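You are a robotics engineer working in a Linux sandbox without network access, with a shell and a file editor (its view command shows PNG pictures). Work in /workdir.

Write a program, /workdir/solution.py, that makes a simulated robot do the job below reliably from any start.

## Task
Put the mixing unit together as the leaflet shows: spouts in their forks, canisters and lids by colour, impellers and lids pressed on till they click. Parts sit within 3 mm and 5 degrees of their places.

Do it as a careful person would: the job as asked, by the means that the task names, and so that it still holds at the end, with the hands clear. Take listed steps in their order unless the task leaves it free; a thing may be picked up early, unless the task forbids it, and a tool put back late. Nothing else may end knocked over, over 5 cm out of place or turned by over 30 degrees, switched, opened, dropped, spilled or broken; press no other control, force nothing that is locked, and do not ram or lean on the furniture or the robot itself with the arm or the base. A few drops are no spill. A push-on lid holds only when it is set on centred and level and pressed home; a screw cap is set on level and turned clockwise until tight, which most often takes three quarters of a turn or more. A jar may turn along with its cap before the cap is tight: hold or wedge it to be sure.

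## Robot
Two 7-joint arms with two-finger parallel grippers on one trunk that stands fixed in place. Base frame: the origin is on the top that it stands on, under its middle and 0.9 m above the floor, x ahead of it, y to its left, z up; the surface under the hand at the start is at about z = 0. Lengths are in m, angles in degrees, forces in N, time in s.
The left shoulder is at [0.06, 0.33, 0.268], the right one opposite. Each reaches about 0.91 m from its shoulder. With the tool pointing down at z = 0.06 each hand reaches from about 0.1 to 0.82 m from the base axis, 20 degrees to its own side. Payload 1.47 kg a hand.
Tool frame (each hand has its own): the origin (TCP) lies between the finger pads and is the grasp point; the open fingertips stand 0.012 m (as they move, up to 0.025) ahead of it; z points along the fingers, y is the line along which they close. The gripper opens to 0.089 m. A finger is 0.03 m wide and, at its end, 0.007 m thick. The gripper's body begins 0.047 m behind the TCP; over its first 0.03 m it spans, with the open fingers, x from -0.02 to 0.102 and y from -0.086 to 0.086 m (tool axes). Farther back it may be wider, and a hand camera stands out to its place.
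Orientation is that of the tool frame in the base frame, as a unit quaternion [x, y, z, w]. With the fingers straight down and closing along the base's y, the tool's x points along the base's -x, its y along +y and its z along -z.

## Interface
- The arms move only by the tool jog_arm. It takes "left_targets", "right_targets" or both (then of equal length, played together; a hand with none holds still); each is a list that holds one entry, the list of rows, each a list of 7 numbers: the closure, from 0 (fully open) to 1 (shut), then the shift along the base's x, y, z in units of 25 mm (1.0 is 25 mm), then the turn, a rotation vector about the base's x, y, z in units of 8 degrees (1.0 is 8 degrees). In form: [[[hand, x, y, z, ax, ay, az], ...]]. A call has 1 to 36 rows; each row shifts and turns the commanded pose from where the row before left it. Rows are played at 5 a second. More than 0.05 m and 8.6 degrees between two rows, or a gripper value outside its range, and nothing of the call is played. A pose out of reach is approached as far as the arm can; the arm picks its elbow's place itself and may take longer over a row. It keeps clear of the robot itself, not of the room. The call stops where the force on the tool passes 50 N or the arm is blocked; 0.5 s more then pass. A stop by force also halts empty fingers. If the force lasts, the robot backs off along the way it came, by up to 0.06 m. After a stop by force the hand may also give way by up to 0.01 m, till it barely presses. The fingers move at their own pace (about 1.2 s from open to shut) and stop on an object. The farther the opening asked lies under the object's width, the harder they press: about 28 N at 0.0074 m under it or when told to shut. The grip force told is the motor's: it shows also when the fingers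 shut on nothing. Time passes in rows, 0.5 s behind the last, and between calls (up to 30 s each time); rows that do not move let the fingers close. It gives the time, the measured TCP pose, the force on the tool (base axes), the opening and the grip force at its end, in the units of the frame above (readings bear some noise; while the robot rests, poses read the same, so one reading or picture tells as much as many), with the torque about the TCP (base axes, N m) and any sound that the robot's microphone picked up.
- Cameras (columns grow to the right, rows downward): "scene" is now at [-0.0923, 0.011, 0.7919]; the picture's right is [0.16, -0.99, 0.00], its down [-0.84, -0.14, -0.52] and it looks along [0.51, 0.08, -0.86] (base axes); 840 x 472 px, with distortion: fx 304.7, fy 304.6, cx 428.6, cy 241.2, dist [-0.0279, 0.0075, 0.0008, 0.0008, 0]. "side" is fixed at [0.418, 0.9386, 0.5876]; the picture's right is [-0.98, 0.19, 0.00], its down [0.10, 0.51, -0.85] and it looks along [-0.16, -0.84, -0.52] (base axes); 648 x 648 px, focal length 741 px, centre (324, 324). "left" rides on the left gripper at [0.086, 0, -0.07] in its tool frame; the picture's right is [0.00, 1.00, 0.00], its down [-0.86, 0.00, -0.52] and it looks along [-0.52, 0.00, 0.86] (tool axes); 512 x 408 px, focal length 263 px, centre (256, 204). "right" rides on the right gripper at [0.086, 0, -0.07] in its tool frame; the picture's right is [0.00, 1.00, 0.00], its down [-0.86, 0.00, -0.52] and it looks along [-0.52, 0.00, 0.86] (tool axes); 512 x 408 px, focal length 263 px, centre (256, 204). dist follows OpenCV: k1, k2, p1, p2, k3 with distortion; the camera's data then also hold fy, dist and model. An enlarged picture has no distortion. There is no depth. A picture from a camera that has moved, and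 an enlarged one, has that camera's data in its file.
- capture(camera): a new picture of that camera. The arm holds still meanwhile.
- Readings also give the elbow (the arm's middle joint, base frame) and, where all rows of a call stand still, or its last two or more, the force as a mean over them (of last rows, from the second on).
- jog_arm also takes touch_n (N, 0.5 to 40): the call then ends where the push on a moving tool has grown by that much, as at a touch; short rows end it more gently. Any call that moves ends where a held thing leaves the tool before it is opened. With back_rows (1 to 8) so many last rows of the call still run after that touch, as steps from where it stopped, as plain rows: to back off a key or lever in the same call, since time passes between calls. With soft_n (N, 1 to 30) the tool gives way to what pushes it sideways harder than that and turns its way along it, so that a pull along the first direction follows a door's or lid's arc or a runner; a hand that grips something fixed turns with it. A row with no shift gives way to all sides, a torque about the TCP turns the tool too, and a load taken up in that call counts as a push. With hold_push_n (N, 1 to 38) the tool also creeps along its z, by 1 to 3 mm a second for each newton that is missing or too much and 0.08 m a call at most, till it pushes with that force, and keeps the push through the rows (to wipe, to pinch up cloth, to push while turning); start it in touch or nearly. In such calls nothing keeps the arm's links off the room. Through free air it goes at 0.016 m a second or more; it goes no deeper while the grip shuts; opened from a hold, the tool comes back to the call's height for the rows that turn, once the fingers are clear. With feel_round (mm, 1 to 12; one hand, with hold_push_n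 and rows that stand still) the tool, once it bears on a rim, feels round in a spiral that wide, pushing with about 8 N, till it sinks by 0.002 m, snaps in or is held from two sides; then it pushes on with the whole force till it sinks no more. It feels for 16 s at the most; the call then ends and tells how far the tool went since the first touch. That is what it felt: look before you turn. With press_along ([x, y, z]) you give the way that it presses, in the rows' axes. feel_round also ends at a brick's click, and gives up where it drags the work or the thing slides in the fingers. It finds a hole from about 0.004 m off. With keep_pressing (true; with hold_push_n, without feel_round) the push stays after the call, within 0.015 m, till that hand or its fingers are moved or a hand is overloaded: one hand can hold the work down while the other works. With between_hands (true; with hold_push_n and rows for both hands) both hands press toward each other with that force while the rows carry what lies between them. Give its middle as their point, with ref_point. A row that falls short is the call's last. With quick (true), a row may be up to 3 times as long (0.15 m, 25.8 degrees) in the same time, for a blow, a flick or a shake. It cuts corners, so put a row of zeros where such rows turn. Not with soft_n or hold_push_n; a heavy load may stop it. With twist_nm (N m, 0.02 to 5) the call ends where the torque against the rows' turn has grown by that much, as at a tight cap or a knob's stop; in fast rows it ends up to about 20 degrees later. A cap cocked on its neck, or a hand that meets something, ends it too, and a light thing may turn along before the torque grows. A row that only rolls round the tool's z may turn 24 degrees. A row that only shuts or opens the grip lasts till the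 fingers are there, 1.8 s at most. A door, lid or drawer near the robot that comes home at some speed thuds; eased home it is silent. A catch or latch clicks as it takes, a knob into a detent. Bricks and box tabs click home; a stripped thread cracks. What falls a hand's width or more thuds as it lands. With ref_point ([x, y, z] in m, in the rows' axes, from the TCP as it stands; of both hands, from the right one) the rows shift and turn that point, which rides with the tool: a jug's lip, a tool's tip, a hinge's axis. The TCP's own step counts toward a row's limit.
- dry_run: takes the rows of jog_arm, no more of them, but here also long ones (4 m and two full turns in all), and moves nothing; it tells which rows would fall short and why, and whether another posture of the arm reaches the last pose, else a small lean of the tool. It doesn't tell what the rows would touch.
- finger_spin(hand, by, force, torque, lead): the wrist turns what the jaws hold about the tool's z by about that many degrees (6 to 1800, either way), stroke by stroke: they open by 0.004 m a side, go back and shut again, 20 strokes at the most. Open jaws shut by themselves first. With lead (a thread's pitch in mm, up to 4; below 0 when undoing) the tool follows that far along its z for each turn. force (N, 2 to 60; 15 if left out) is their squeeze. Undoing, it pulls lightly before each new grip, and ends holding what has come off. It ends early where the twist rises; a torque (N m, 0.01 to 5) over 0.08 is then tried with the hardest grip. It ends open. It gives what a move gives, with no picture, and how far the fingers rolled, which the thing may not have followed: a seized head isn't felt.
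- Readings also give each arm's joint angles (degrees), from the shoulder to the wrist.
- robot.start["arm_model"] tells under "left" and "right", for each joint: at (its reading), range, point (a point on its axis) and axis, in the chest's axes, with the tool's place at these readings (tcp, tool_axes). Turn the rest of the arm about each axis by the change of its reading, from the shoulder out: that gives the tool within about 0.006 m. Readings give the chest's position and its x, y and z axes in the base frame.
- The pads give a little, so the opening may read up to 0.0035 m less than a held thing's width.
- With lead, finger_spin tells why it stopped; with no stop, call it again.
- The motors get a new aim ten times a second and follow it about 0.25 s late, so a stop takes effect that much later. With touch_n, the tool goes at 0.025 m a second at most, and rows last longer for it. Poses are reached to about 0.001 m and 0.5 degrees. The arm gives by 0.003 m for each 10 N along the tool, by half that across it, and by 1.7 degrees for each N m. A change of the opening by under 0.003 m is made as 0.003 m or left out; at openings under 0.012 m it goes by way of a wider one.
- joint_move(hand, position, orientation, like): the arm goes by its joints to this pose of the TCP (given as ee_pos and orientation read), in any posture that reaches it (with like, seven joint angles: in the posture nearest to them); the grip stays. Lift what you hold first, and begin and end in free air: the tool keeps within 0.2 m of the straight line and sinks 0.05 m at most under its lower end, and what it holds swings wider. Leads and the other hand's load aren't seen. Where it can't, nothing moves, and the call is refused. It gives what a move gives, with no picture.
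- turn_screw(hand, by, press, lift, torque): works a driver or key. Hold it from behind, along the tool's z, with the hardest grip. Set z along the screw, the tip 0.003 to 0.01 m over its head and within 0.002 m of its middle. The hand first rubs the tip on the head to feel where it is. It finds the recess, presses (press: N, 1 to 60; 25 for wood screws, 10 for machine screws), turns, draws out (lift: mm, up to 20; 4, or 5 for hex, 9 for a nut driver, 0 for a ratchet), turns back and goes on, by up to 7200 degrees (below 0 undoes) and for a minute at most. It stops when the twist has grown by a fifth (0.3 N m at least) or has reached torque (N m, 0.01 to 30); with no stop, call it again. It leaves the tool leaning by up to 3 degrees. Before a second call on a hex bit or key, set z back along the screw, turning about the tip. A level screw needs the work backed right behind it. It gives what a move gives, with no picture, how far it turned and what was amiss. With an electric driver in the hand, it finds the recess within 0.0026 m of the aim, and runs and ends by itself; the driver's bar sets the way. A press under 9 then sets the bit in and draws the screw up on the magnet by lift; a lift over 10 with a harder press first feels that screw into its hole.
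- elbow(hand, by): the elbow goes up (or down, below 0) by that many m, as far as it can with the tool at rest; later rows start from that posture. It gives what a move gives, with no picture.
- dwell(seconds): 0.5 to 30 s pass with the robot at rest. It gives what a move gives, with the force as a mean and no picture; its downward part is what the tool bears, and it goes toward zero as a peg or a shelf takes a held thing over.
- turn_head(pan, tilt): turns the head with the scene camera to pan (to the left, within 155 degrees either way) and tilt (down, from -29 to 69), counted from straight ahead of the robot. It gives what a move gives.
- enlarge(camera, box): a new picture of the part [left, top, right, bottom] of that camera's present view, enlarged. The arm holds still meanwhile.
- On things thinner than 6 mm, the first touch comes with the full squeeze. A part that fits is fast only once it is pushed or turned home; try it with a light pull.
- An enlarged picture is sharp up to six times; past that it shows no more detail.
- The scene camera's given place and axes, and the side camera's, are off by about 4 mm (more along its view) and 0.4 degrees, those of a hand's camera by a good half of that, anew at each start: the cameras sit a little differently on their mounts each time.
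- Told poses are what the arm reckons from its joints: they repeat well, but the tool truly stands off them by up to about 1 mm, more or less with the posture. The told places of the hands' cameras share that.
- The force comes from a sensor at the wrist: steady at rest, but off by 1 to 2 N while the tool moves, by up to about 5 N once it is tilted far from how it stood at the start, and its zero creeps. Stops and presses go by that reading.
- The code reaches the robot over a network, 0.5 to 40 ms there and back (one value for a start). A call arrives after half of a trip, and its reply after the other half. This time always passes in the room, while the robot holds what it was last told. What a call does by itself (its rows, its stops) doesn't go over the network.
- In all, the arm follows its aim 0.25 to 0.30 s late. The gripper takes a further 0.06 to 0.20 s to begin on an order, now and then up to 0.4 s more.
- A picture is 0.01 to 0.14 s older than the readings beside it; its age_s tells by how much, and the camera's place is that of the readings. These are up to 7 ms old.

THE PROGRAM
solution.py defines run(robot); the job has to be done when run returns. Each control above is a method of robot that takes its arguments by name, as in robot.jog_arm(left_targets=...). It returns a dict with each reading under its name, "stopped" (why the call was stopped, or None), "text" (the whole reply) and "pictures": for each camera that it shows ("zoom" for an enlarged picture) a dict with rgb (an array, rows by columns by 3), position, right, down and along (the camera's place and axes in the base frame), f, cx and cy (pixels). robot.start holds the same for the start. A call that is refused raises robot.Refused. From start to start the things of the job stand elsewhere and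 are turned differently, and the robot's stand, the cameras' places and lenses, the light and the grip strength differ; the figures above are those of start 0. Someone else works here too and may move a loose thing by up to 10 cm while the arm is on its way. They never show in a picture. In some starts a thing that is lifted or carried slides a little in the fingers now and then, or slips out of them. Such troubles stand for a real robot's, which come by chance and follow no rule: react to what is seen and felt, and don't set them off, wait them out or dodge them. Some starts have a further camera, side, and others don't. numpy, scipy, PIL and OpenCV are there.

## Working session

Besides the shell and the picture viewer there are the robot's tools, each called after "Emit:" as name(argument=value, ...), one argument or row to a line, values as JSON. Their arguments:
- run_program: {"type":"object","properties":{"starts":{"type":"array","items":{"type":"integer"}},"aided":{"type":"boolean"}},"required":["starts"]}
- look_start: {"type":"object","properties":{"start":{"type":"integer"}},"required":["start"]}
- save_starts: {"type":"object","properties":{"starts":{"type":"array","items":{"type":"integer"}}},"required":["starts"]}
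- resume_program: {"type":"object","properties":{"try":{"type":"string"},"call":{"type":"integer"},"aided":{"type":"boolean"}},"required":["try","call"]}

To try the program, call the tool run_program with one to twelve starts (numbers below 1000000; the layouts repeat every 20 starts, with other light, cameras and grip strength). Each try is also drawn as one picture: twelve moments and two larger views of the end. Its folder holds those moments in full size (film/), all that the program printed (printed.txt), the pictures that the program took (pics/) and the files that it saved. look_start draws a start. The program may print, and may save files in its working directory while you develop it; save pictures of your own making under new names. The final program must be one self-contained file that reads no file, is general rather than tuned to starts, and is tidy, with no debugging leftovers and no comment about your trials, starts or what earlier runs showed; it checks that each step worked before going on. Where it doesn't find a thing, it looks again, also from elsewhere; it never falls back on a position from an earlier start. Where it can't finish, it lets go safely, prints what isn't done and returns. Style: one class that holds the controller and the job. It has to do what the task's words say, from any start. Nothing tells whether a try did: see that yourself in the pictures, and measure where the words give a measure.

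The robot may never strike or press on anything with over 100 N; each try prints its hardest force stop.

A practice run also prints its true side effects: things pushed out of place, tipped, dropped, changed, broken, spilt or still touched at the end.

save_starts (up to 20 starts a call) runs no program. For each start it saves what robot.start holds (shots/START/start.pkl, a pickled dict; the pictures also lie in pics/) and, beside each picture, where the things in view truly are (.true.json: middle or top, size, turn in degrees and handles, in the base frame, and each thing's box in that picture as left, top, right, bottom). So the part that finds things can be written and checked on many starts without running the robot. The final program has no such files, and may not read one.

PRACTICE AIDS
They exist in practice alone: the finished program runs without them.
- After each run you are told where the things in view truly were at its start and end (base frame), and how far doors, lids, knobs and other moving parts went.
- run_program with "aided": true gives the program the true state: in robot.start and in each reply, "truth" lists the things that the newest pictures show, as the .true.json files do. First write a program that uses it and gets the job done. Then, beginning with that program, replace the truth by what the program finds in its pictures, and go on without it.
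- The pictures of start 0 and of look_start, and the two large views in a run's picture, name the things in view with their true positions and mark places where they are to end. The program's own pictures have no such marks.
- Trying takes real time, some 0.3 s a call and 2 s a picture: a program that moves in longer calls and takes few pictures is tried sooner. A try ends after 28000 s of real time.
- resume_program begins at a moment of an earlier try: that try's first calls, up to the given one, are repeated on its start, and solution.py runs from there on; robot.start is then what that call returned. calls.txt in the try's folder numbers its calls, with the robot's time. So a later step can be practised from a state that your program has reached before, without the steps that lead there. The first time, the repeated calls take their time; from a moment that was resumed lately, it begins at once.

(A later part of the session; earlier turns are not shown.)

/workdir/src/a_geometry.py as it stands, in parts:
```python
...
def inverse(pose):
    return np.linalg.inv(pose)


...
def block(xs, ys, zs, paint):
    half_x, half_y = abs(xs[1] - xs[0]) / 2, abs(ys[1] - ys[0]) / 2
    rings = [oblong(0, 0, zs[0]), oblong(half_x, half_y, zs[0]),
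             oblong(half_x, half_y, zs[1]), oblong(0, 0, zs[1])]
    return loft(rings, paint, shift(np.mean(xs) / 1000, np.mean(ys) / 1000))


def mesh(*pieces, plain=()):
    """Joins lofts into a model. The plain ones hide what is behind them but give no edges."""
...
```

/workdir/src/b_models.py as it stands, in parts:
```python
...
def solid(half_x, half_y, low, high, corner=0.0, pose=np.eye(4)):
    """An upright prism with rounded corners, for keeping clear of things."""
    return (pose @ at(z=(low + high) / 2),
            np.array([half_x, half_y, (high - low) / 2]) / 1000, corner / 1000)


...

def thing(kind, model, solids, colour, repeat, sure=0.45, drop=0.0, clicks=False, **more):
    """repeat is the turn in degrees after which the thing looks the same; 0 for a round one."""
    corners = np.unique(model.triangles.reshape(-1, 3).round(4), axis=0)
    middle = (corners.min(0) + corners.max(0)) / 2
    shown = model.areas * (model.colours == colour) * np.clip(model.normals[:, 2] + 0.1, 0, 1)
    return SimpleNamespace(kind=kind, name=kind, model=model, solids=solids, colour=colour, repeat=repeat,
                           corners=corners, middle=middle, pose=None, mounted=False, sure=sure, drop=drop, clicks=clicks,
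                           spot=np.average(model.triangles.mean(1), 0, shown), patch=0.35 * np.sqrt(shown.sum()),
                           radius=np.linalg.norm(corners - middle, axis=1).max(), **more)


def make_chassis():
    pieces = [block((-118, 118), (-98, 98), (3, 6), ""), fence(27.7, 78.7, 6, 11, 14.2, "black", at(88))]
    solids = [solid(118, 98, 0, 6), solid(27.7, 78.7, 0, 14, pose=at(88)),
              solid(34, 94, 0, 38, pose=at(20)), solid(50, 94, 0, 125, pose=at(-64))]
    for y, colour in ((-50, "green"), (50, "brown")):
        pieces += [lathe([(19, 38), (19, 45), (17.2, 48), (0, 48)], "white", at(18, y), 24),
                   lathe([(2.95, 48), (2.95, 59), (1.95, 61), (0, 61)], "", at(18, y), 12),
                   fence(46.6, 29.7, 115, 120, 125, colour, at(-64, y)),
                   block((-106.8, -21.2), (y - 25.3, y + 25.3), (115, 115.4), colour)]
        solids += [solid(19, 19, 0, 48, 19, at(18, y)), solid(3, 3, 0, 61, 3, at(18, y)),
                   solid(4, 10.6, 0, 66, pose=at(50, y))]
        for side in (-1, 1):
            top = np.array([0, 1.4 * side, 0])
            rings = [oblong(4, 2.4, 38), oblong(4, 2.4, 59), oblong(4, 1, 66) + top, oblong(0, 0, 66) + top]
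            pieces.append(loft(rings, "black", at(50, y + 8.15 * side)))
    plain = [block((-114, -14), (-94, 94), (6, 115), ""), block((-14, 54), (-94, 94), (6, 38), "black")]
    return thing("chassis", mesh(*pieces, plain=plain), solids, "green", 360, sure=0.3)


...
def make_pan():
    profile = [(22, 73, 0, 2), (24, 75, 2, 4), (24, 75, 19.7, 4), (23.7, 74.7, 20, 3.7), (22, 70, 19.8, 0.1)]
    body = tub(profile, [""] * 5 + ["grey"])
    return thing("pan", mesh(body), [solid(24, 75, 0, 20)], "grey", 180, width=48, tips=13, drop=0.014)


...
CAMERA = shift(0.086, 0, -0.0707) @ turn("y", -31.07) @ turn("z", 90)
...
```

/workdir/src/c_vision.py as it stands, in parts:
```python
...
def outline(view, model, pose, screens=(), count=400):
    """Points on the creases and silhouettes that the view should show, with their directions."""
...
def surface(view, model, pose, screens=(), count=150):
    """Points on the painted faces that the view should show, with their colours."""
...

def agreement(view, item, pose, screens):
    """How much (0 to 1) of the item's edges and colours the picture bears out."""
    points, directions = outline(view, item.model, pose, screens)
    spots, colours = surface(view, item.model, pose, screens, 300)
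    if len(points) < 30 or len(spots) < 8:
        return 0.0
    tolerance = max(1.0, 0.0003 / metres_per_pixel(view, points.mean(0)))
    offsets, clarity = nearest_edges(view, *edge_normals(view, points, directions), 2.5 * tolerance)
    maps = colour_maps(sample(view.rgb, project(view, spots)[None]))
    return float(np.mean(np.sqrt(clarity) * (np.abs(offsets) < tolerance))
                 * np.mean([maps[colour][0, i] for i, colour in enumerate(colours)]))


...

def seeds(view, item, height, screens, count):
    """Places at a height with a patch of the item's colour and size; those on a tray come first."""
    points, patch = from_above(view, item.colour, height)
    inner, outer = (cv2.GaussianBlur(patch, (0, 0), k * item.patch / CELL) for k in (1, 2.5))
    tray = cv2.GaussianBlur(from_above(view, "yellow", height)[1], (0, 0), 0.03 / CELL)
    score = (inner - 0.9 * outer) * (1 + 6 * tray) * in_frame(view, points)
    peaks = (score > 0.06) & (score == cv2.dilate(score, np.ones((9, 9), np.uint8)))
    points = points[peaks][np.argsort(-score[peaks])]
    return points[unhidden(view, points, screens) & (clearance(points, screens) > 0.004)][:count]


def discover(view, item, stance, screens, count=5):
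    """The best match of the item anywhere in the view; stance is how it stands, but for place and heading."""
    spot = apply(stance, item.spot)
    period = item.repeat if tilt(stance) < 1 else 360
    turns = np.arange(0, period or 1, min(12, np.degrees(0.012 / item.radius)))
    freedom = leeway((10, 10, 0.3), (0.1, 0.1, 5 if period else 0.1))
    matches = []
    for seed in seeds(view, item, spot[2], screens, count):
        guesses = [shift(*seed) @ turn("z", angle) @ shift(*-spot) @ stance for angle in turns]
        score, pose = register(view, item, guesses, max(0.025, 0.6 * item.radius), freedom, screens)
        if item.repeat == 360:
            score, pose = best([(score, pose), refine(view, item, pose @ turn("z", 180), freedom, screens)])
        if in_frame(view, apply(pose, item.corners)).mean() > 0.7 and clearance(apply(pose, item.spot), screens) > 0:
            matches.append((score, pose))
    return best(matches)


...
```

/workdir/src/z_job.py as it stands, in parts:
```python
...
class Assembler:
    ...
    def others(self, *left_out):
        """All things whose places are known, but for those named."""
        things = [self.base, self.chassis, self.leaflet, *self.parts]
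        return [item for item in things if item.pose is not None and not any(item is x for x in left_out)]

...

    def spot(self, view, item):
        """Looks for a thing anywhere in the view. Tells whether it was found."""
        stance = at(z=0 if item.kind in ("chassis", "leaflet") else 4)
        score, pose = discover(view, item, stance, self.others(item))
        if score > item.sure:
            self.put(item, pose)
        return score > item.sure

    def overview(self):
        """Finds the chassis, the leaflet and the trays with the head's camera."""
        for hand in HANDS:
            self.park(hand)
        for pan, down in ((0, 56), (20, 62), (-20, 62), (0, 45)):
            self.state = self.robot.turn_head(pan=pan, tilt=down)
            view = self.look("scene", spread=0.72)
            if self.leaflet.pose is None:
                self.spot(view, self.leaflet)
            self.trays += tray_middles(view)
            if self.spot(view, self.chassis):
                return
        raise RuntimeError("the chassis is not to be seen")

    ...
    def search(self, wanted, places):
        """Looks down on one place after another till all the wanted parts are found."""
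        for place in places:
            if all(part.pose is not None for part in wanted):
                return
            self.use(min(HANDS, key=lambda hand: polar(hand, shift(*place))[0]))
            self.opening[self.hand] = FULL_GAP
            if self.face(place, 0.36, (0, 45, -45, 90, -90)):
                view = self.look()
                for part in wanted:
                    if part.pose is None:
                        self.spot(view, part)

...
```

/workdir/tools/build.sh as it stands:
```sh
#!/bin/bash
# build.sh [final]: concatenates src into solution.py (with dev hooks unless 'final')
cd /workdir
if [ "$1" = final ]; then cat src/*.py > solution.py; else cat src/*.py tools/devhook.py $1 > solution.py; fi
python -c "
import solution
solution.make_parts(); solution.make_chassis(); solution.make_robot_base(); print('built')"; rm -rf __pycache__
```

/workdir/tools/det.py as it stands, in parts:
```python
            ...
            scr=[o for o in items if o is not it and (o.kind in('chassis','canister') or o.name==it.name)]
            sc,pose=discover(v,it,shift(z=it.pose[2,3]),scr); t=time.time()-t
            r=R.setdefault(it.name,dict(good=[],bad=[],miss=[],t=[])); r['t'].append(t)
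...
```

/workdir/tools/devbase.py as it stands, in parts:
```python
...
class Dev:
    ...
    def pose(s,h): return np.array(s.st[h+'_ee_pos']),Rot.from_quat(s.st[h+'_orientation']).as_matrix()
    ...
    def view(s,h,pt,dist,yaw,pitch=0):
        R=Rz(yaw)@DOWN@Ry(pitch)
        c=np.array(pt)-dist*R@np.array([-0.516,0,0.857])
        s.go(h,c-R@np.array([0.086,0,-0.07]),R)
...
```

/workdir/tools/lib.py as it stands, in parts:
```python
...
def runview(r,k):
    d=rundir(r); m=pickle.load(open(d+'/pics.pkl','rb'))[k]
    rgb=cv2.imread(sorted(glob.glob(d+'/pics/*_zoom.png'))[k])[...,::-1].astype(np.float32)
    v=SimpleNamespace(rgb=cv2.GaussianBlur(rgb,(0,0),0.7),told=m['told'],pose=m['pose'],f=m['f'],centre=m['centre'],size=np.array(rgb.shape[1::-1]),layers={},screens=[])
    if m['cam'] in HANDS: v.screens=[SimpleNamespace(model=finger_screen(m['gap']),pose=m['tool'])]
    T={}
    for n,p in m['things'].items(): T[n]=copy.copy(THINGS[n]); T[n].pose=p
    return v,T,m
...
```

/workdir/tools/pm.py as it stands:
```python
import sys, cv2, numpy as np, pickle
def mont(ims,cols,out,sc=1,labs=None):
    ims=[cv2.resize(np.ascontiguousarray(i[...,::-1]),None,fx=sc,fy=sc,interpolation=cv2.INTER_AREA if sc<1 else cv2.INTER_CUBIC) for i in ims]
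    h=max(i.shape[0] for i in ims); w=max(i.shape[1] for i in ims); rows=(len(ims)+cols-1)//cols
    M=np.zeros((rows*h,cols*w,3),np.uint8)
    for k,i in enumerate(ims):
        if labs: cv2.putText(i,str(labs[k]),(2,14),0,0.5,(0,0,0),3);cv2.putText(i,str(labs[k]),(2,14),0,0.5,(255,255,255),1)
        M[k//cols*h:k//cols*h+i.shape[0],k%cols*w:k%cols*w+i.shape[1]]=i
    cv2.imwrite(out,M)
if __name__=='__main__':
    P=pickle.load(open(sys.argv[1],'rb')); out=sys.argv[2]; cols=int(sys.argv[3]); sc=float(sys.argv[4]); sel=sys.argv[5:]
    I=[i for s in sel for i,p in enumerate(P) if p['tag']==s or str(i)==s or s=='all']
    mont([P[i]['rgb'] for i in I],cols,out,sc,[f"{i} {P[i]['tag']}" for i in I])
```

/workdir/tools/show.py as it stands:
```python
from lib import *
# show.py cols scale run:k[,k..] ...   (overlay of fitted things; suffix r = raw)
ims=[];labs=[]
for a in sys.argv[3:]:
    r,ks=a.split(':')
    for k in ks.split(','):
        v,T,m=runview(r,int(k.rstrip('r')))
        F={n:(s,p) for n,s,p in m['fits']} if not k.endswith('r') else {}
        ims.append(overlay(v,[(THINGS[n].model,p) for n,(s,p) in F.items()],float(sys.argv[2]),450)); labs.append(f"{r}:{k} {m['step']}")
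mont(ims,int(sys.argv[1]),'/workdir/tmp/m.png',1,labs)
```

```bash
cd /workdir && grep "disc pan" runs/013_start5/log.txt; python - <<'E'
s=open('src/b_models.py').read()
s=s.replace('''    return thing("pan", mesh(body), [solid(24, 75, 0, 20)], "grey", 180, width=48, tips=13, drop=0.014)
''','''    bars = [block((-22, 22), (y - 2, y + 2), (19.8, 19.9), "grey") for y in range(-68, 69, 8)]
    return thing("pan", mesh(body), [solid(24, 75, 0, 20)], "grey", 180,
                 width=48, tips=13, drop=0.014, detail=mesh(body, *bars))
''')
i=s.index('def thing('); j=s.index('def make_chassis')
s=s[:i]+'''def thing(kind, model, solids, colour, repeat, **more):
    """What is known of one thing.

    colour is the one it is searched by, repeat the turn in degrees after which it looks the same (0 if
    round), detail a model that tells it from look-alikes, and sure the match needed for that. A part
    also has its width in the grip, the height of the fingertips over its foot (both in mm), and the
    drop that is left to its seat where the fingers can go no lower."""
    corners = np.unique(model.triangles.reshape(-1, 3).round(4), axis=0)
    middle = (corners.min(0) + corners.max(0)) / 2
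    shown = model.areas * (model.colours == colour) * np.clip(model.normals[:, 2] + 0.1, 0, 1)
    item = SimpleNamespace(
        kind=kind, name=kind, model=model, detail=model, solids=solids, colour=colour, repeat=repeat,
        corners=corners, middle=middle, radius=np.linalg.norm(corners - middle, axis=1).max(),
        spot=np.average(model.triangles.mean(1), 0, shown), patch=0.35 * np.sqrt(shown.sum()),
        sure=0.45, drop=0.0, clicks=False, pose=None, mounted=False)
    vars(item).update(more)
    return item


'''+s[j:]
open('src/b_models.py','w').write(s)
s=open('src/c_vision.py').read()
s=s.replace('''def agreement(view, item, pose, screens):
    """How much (0 to 1) of the item's edges and colours the picture bears out."""
    points, directions = outline(view, item.model, pose, screens)
    spots, colours = surface(view, item.model, pose, screens, 300)''','''def agreement(view, model, pose, screens):
    """How much (0 to 1) of the model's edges and colours the picture bears out."""
    points, directions = outline(view, model, pose, screens)
    spots, colours = surface(view, model, pose, screens, 300)''')
s=s.replace('agreement(view, item, pose, screens)','agreement(view, item.model, pose, screens)')
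s=s.replace('matches.append((score, pose))','matches.append((agreement(view, item.detail, pose, screens), pose))')
s=s.replace('def seeds(view, item, height, screens, count):','def seeds(view, item, height, screens):').replace('> 0.004)][:count]','> 0.004)]')
s=s.replace('def discover(view, item, stance, screens, count=5):','def discover(view, item, stance, screens, place, radius):')
s=s.replace('''"""The best match of the item anywhere in the view; stance''','''"""The best match of the item within a radius of a place; stance''')
s=s.replace('''    for seed in seeds(view, item, spot[2], screens, count):
''','''    found = seeds(view, item, spot[2], screens)
    for seed in found[np.linalg.norm((found - place)[:, :2], axis=1) < radius][:5]:
''')
open('src/c_vision.py','w').write(s)
s=open('src/z_job.py').read()
s=s.replace('def spot(self, view, item):','def spot(self, view, item, place=None, radius=0.25):')
s=s.replace('''"""Looks for a thing anywhere in the view. Tells whether it was found."""
''','''"""Looks for a thing around a place, or where it was. Tells whether it was found."""
        place = item.pose[:3, 3] if place is None else place
''')
s=s.replace('discover(view, item, stance, self.others(item))','discover(view, item, stance, self.others(item), place, radius)')
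s=s.replace('self.spot(view, self.leaflet)','self.spot(view, self.leaflet, (0.4, 0, 0), 0.7)').replace('''            if self.spot(view, self.chassis):
                return''','''            if self.spot(view, self.chassis, (0.4, 0, 0), 0.7):
                return''').replace('''                        self.spot(view, part)''','''                        self.spot(view, part, place)''')
open('src/z_job.py','w').write(s)
E
sed -i 's/shift(z=it.pose\[2,3\]),scr)/shift(z=it.pose[2,3]),scr,(0.3,0,0),1)/' tools/det.py; tools/build.sh
```

```text
    disc pan 0.41 (337.0,-4.1,4.0 h91.3 t0.0) 0.6s
    disc pan 0.73 (187.2,111.8,4.0 h-179.5 t0.0) 1.1s
built
```

Emit:
run_program(
  starts=[5],
)

```text
start 5: the program ran to its end; ended at 131 s after 66 calls; force stops 0; side effects: none; picture: runs/014_start5/film.png
truly, at the start (base frame, m): mixer chassis middle [0.27, 0.11, 0.063], turned -90.0 degrees; mixer drip pan middle [0.195, 0.36, 0.014], turned -90.0 degrees; blue whipper chamber middle [0.204, -0.08, 0.025], turned -90.0 degrees; white mixer funnel middle [0.293, -0.075, 0.023], turned -90.0 degrees; black steam cover middle [0.38, -0.075, 0.012], turned -90.0 degrees; green tea canister middle [0.33, 0.38, 0.039], turned -90.0 degrees; blue whipper chamber middle [0.204, -0.165, 0.025], turned -90.0 degrees; white mixer funnel middle [0.293, -0.162, 0.023], turned -90.0 degrees; black steam cover middle [0.38, -0.162, 0.012], turned -90.0 degrees; brown coffee canister middle [0.331, 0.293, 0.039], turned -90.0 degrees; red impeller middle [0.174, -0.254, 0.015], turned -145.0 degrees; green canister lid middle [0.36, -0.25, 0.012], turned -90.0 degrees; red impeller middle [0.265, -0.247, 0.015], turned -90.0 degrees; brown canister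 lid middle [0.355, 0.467, 0.012], turned -90.0 degrees; mixing unit leaflet middle [0.555, -0.18, 0.133], turned -90.0 degrees; samosa middle [0.52, 0.165, 0.032], turned 90.0 degrees
truly, at the end (base frame, m): mixer chassis middle [0.27, 0.11, 0.063], turned -90.0 degrees; mixer drip pan middle [0.182, 0.11, 0.018], turned 90.0 degrees; blue whipper chamber middle [0.204, -0.08, 0.025], turned -90.0 degrees; white mixer funnel middle [0.293, -0.075, 0.023], turned -90.0 degrees; black steam cover middle [0.38, -0.075, 0.012], turned -90.0 degrees; green tea canister middle [0.33, 0.38, 0.039], turned -90.0 degrees; blue whipper chamber middle [0.204, -0.165, 0.025], turned -90.0 degrees; white mixer funnel middle [0.293, -0.162, 0.023], turned -90.0 degrees; black steam cover middle [0.38, -0.162, 0.012], turned -90.0 degrees; brown coffee canister middle [0.331, 0.293, 0.039], turned -90.0 degrees; red impeller middle [0.174, -0.254, 0.015], turned -145.0 degrees; green canister lid middle [0.36, -0.25, 0.012], turned -90.0 degrees; red impeller middle [0.252, 0.16, 0.059], turned -180.0 degrees; brown canister lid middle [0.355, 0.467, 0.012], turned -90.0 degrees; yellow canister tray middle [0.28, 0.38, 0.006], turned -90.0 degrees; chai jug middle [0.25, 0.691, 0.05], turned 90.0 degrees
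tea impeller: the arm fell short
```

```bash
cd /workdir && sed -n '/MOUNT/,$p' runs/014_start5/log.txt | cut -c1-330 | head -90
```

```text
MOUNT PAN left
 take pan left
 plan pan left
  #31 dry {'left hand would fall short': "row 9 (row 9: the arm would meet the robot's body; short by 0.01 m and 0.0 degrees; no clear posture reaches the last pose from here; it does with the tool turned by [0.0, 12.0, -9.0] degrees about the base axes)"}
    pick left (195.2,378.4,44.9 h89.9 t24.0) polar [ 0.2  47.71 42.18]
  #33 t75.1 jog_arm left_targets=13 [196.2, 406.6, 108.8] F [-0.1, -0.3, -0.8] g 0.06 J [-26, -48, -29, 173, -4, 68, 49]  
  #34 pic 9 left f428
    reg pan 0.91 d [0.3 0.7 -0.0 -0.4 -0.0 0.1]
  #35 t78.9 jog_arm left_targets=15 touch_n=5 [195.8, 379.0, 45.2] F [-0.1, -0.3, -0.8] g 0.06 J [-20, -38, -34, 181, -5, 50, 48]  
  #36 pic 10 left f469
    reg pan 0.80 d [-0.3 -0.1 0.4 0.1 -0.2 0.0]
  #37 t81.0 jog_arm left_targets=1 [195.8, 379.0, 45.3] F [-0.2, -0.2, -0.5] g 0.0479 J [-20, -38, -34, 181, -5, 50, 48]  {'left_mean force': [0.01, -0.29, -0.58], 'right_mean force': [0.33, 0.14, -0.17]}
  #38 t82.0 jog_arm left_targets=2 [195.3, 395.1, 93.7] F [-0.1, -0.3, -1.5] g 0.0479 J [-24, -48, -31, 176, -6, 66, 50]  
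 bring pan left
  #40 t88.5 jog_arm left_targets=29 [181.9, 90.3, 181.1] F [0.1, -0.2, 0.5] g 0.0479 J [54, -18, 15, 141, -5, 78, -21]  
  #41 pic 11 left f269
    reg chassis 0.58 d [-1.4 0.3 0.0 0.0 0.0 -0.1]
    reg pan 0.53 d [-1.0 0.6 -0.1 -0.2 0.0 -0.4]
  #42 t90.1 jog_arm left_targets=4 [182.2, 91.2, 66.9] F [-0.1, 0.0, 0.6] g 0.0479 J [53, -4, 16, 150, -9, 56, -15]  
  #43 pic 12 left f418
    reg pan 0.56 d [-0.2 0.5 0.3 0.4 0.1 0.1]
    reg chassis 0.67 d [-0.1 -0.6 0.4 0.0 -0.0 0.2]
 insert pan left
  #44 t91.6 jog_arm left_targets=3 touch_n=5 [182.3, 92.1, 55.2] F [-0.6, 1.0, 4.2] g 0.0479 J [53, -2, 17, 150, -10, 54, -13]  
    height 8.08
 let_go pan left
  #45 t93.0 jog_arm left_targets=1 [181.9, 92.2, 55.0] F [-2.1, 0.9, 4.4] g 0.0509 J [53, -1, 16, 150, -10, 55, -14]  {'left_mean force': [-1.85, 0.82, 4.43], 'right_mean force': [0.29, 0.19, -0.15]}
  #46 t93.7 jog_arm left_targets=1 [181.9, 73.9, 95.9] F [0.2, -0.2, 1.3] g 0.0513 J [53, -5, 17, 145, -7, 62, -15]  
 check pan left
  #47 pic 13 left f428
    reg chassis 0.61 d [0.3 0.9 0.3 0.0 -0.0 0.1]
    reg pan 0.49 d [0.8 0.1 2.6 -0.0 -0.1 -0.1]
MOUNT TEA IMPELLER left
 take tea impeller left
 plan tea impeller left
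  #48 t101.9 jog_arm left_targets=35 [250.0, 659.3, 300.0] F [-0.1, -0.1, 0.0] g 0.0889 J [1, -32, -48, 123, -24, 80, -58]  
    pick right (265.0,-245.4,37.2 h-90.0 t0.0) polar [   0.22   22.42 -112.42]
  #50 t106.9 jog_arm right_targets=17 [264.4, -245.1, 108.0] F [-0.1, 0.0, 0.2] g 0.0258 J [36, -46, -17, 174, -16, 52, 124]  
  #51 pic 14 right f428
    reg tea impeller 0.83 d [-0.6 -0.6 0.3 -0.1 0.0 0.0]
  #52 t110.4 jog_arm right_targets=14 touch_n=5 [264.5, -245.9, 38.3] F [0.2, 0.0, 0.2] g 0.0258 J [36, -27, -21, 178, -20, 28, 125]  
  #53 pic 15 right f873
    reg tea impeller 0.31 d [-0.0 0.2 0.7 0.0 -0.0 -0.0]
  #54 t112.0 jog_arm right_targets=1 [264.4, -245.9, 38.3] F [0.3, 0.0, 0.2] g 0.0141 J [36, -27, -21, 178, -20, 28, 125]  {'left_mean force': [-0.08, -0.23, 0.03], 'right_mean force': [0.26, -0.08, 0.15]}
  #55 t113.0 jog_arm right_targets=2 [264.5, -246.0, 89.9] F [0.4, -0.3, 0.0] g 0.0141 J [36, -42, -18, 176, -17, 46, 124]  
 bring tea impeller right
  #57 t120.9 jog_arm right_targets=36 [274.6, 122.5, 179.7] F [0.0, -0.1, 0.4] g 0.0141 J [104, 12, -41, 114, 9, 58, -100]  
  #58 t122.3 jog_arm right_targets=4 [253.7, 158.6, 174.7] F [0.0, 0.2, 0.1] g 0.0141 J [100, 16, -35, 109, 11, 58, -120]  
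  #59 pic 16 right f269
    reg chassis 0.69 d [1.8 -2.3 0.0 0.0 0.0 -0.1]
    reg tea impeller 0.43 d [-0.5 -1.1 0.5 -0.4 -0.0 0.0]
  #60 t123.5 jog_arm right_targets=2 [253.3, 160.2, 101.4] F [0.1, 0.2, 0.1] g 0.0141 J [100, 23, -34, 114, 17, 48, -123]  
  #61 pic 17 right f479
    reg tea impeller 0.50 d [-0.2 0.5 -0.9 0.2 -0.1 0.0]
    reg chassis 0.62 d [0.3 0.2 0.2 -0.0 -0.0 -0.3]
 insert tea impeller right
  #62 t125.6 jog_arm right_targets=6 touch_n=5 [252.5, 160.2, 83.9] F [0.2, -0.1, 1.6] g 0.0141 J [99, 25, -32, 114, 18, 46, -124] stopped in row 6 (right hand): TOUCH 
  #63 t128.6 jog_arm right_targets=12 hold_push_n=38 [253.6, 160.3, 76.6] F [-7.1, -19.6, 39.0] g 0.0141 J [97, 26, -31, 114, 18, 45, -124]  {'left_mean force': [-0.25, -0.19, 0.13], 'right_mean force': [-5.46, -15.26, 31.52], 'heard': 'snap'}
    height -5.99
 let_go tea impeller right
  #64 t130.2 jog_arm right_targets=1 [253.5, 160.3, 76.7] F [0.0, 0.2, 0.5] g 0.022 J [97, 26, -30, 114, 18, 45, -124]  {'left_mean force': [-0.23, -0.19, 0.2], 'right_mean force': [0.11, -0.02, 0.77]}
  #65 t131.2 jog_arm right_targets=2 [252.0, 159.9, 102.7] F [0.2, 0.0, 0.0] g 0.022 J [98, 22, -31, 113, 16, 48, -122]  
 !! the arm fell short
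  #66 pic 18 right f269
END mounted 1 sim 131.2 real 151 cpu 23
```

```bash
cd /workdir/tools && python - <<'E'
from lib import *
v,T,m=runview(5,18); print((m['told']@inverse(CAMERA))[:3,3]*1000, m['tool'][:3,3]*1000)
E
python show.py 3 1.25 5:12,13,15,16,17,18
```

```text
[252.15 159.97 102.76] [252.  159.9 102.7]
```

View /workdir/tmp/m.png

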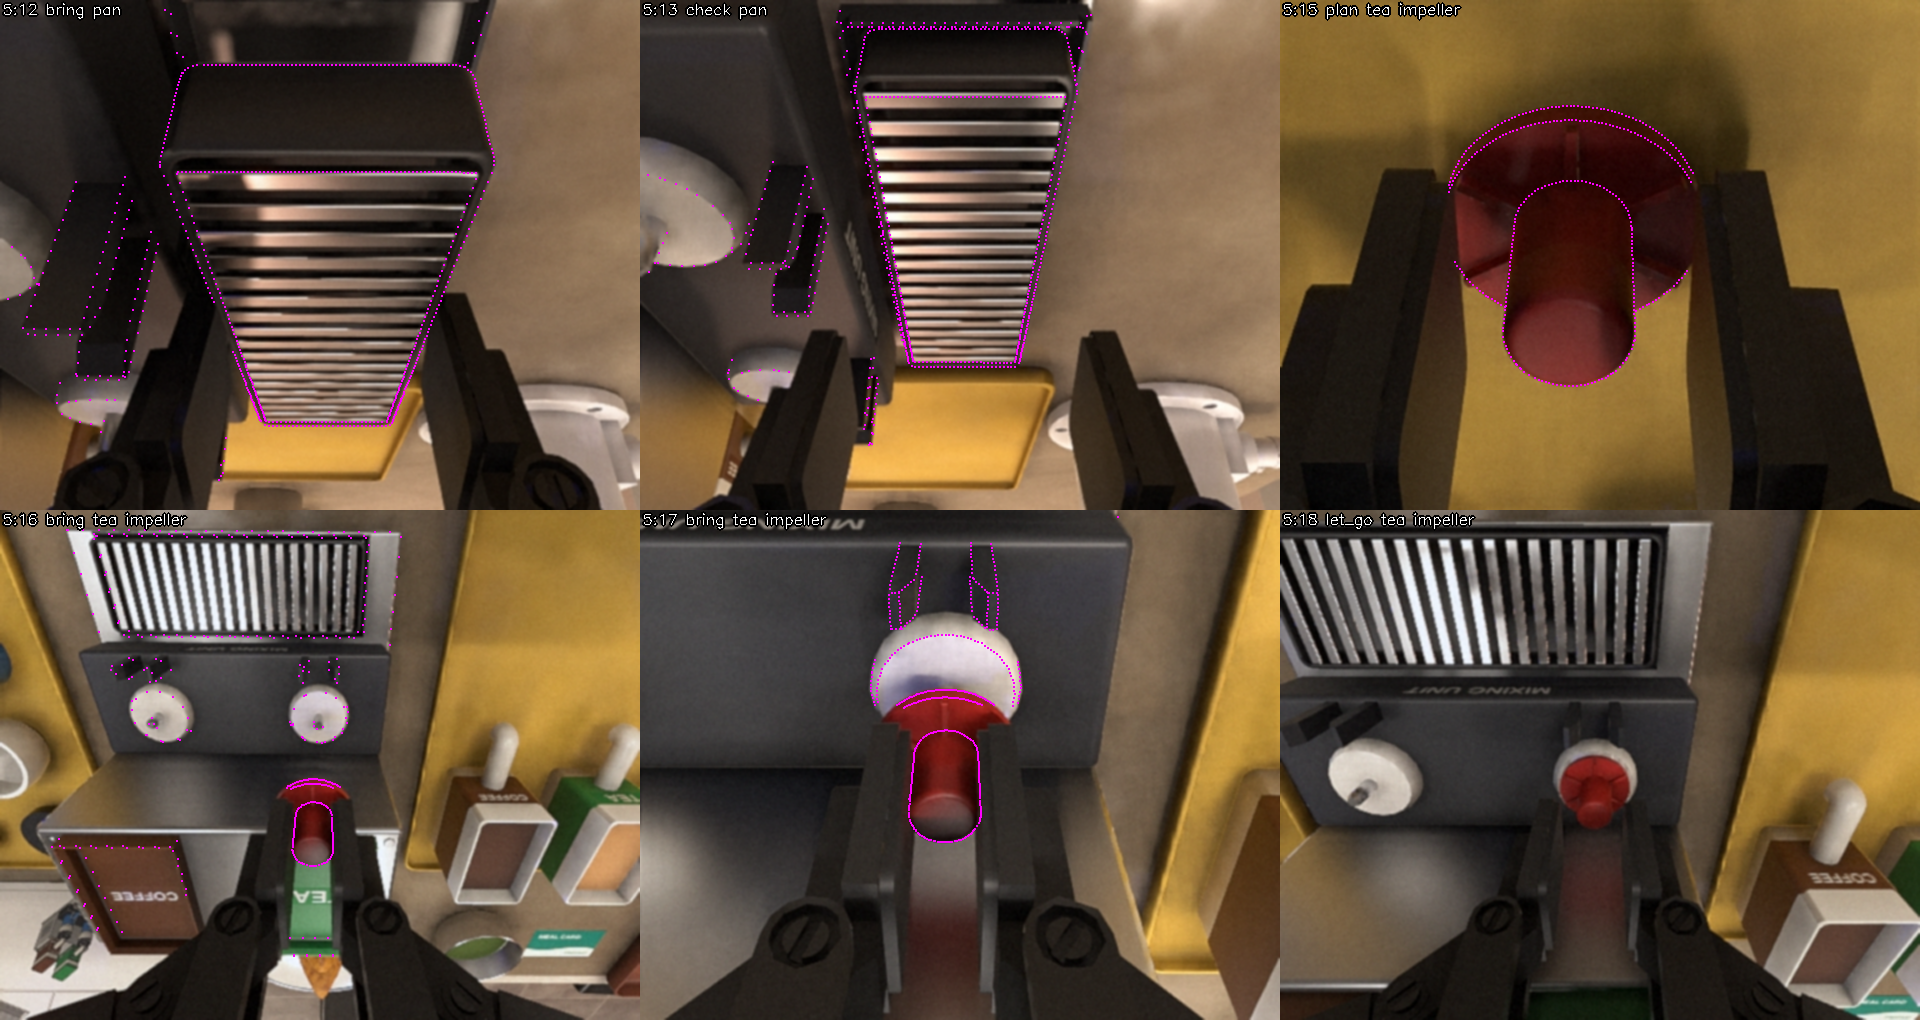

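```bash
cd /workdir && ls src tools && wc -l src/* && cat src/a_geometry.py
```

```text
src:
a_geometry.py
b_models.py
c_vision.py
z_job.py

tools:
build.sh
cal.py
col.py
col2.py
col3.py
det.py
det2.py
devbase.py
devhook.py
lib.py
mont.py
pm.py
shape.py
shape2.py
shape3.py
show.py
side.py
t1.py
tr.py
tri.py
  139 src/a_geometry.py
  268 src/b_models.py
  312 src/c_vision.py
  383 src/z_job.py
 1102 total
"""Assembles the drinks machine's mixing unit in the order that its leaflet shows.

Things are found by fitting 3D models of them to the edges in camera pictures. Each part is taken
with a grip that clears its neighbours, measured again in the hand, brought over its seat with the
hand's camera, set down by touch, and checked before the next one is fetched.

Poses are 4x4 matrices in metres. A model's origin is the middle of its foot; +x is its front.
"""
import itertools
from types import SimpleNamespace

import cv2
import numpy as np
from scipy.optimize import least_squares
from scipy.spatial.transform import Rotation


# ---------------------------------------------------------------------------------------- poses

def shift(x=0.0, y=0.0, z=0.0):
    pose = np.eye(4)
    pose[:3, 3] = x, y, z
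    return pose


def turn(axis, degrees):
    pose = np.eye(4)
    i, j = {"x": (1, 2), "y": (2, 0), "z": (0, 1)}[axis]
    pose[i, i] = pose[j, j] = np.cos(np.radians(degrees))
    pose[j, i] = np.sin(np.radians(degrees))
    pose[i, j] = -pose[j, i]
    return pose


def from_twist(twist):
    """The pose for three shifts and a rotation vector."""
    pose = shift(*twist[:3])
    pose[:3, :3] = Rotation.from_rotvec(twist[3:]).as_matrix()
    return pose


def to_twist(pose):
    return np.r_[pose[:3, 3], Rotation.from_matrix(pose[:3, :3]).as_rotvec()]


def inverse(pose):
    return np.linalg.inv(pose)


def apply(pose, points):
    return np.asarray(points) @ pose[:3, :3].T + pose[:3, 3]


def apply_each(poses, points):
    return np.array([apply(pose, points) for pose in poses])


def unit(vectors):
    return vectors / np.maximum(np.linalg.norm(vectors, axis=-1, keepdims=True), 1e-12)


def wrap(degrees, period=360.0):
    return (degrees + period / 2) % period - period / 2


def heading(pose):
    return np.degrees(np.arctan2(pose[1, 0], pose[0, 0]))


def tilt(pose):
    return np.degrees(np.arccos(np.clip(pose[2, 2], -1, 1)))


def distance(a, b):
    return np.linalg.norm(a[:3, 3] - b[:3, 3])


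# --------------------------------------------------------------------------------------- meshes

def circle(radius, z, count=48):
    angles = np.arange(count) * 2 * np.pi / count
    return np.c_[radius * np.cos(angles), radius * np.sin(angles), np.full(count, z)]


def oblong(half_x, half_y, z, corner=0.0):
    """A rectangular ring, with rounded corners if a corner radius is given."""
    ring = []
    for quarter, signs in enumerate([(1, 1), (-1, 1), (-1, -1), (1, -1)]):
        for angle in np.radians(90 * quarter + np.linspace(0, 90, 5 if corner else 1)):
            ring.append([signs[0] * (half_x - corner) + corner * np.cos(angle),
                         signs[1] * (half_y - corner) + corner * np.sin(angle), z])
    return np.array(ring)


def loft(rings, paint, pose=np.eye(4)):
    """A skin over rings (in mm) that run from the foot up the outside and down the inside.

    paint names one colour, or one for each band. Returns triangles and their colours."""
    paints = paint if isinstance(paint, list) else [paint] * (len(rings) - 1)
    triangles, colours = [], []
    for low, high, colour in zip(rings, rings[1:], paints):
        low_next, high_next = np.roll(low, -1, axis=0), np.roll(high, -1, axis=0)
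        triangles += [np.stack([low, low_next, high_next], 1), np.stack([low, high_next, high], 1)]
        colours += [colour] * (2 * len(low))
    return apply(pose, np.concatenate(triangles) / 1000), colours


def lathe(profile, paint, pose=np.eye(4), count=48):
    return loft([circle(radius, z, count) for radius, z in profile], paint, pose)


def block(xs, ys, zs, paint):
    half_x, half_y = abs(xs[1] - xs[0]) / 2, abs(ys[1] - ys[0]) / 2
    rings = [oblong(0, 0, zs[0]), oblong(half_x, half_y, zs[0]),
             oblong(half_x, half_y, zs[1]), oblong(0, 0, zs[1])]
    return loft(rings, paint, shift(np.mean(xs) / 1000, np.mean(ys) / 1000))


def mesh(*pieces, plain=()):
    """Joins lofts into a model. The plain ones hide what is behind them but give no edges."""
    triangles = np.concatenate([piece[0] for piece in pieces + tuple(plain)])
    colours = np.concatenate([piece[1] for piece in pieces + tuple(plain)])
    edged = np.arange(len(triangles)) < sum(len(piece[0]) for piece in pieces)
    normals = np.cross(triangles[:, 1] - triangles[:, 0], triangles[:, 2] - triangles[:, 0])
    areas = np.linalg.norm(normals, axis=1) / 2
    real = areas > 1e-11
    triangles, colours, areas, normals = triangles[real], colours[real], areas[real], unit(normals[real])
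    shared = {}
    for face in np.flatnonzero(edged[real]):
        corners = [tuple(corner) for corner in np.round(triangles[face], 7)]
        for i in range(3):
            shared.setdefault(tuple(sorted([corners[i - 1], corners[i]])), []).append(face)
    ends = np.array([key for key, faces in shared.items() if len(faces) == 2]).reshape(-1, 2, 3)
    sides = np.array([faces for faces in shared.values() if len(faces) == 2], int).reshape(-1, 2)
    bend = np.sum(normals[sides[:, 0]] * normals[sides[:, 1]], axis=1)
    sharp = (bend < 0.6) | (colours[sides[:, 0]] != colours[sides[:, 1]])
    useful = sharp | (bend < 0.9999)
    return SimpleNamespace(triangles=triangles, colours=colours, normals=normals, areas=areas,
                           ends=ends[useful], sides=sides[useful], sharp=sharp[useful])
```

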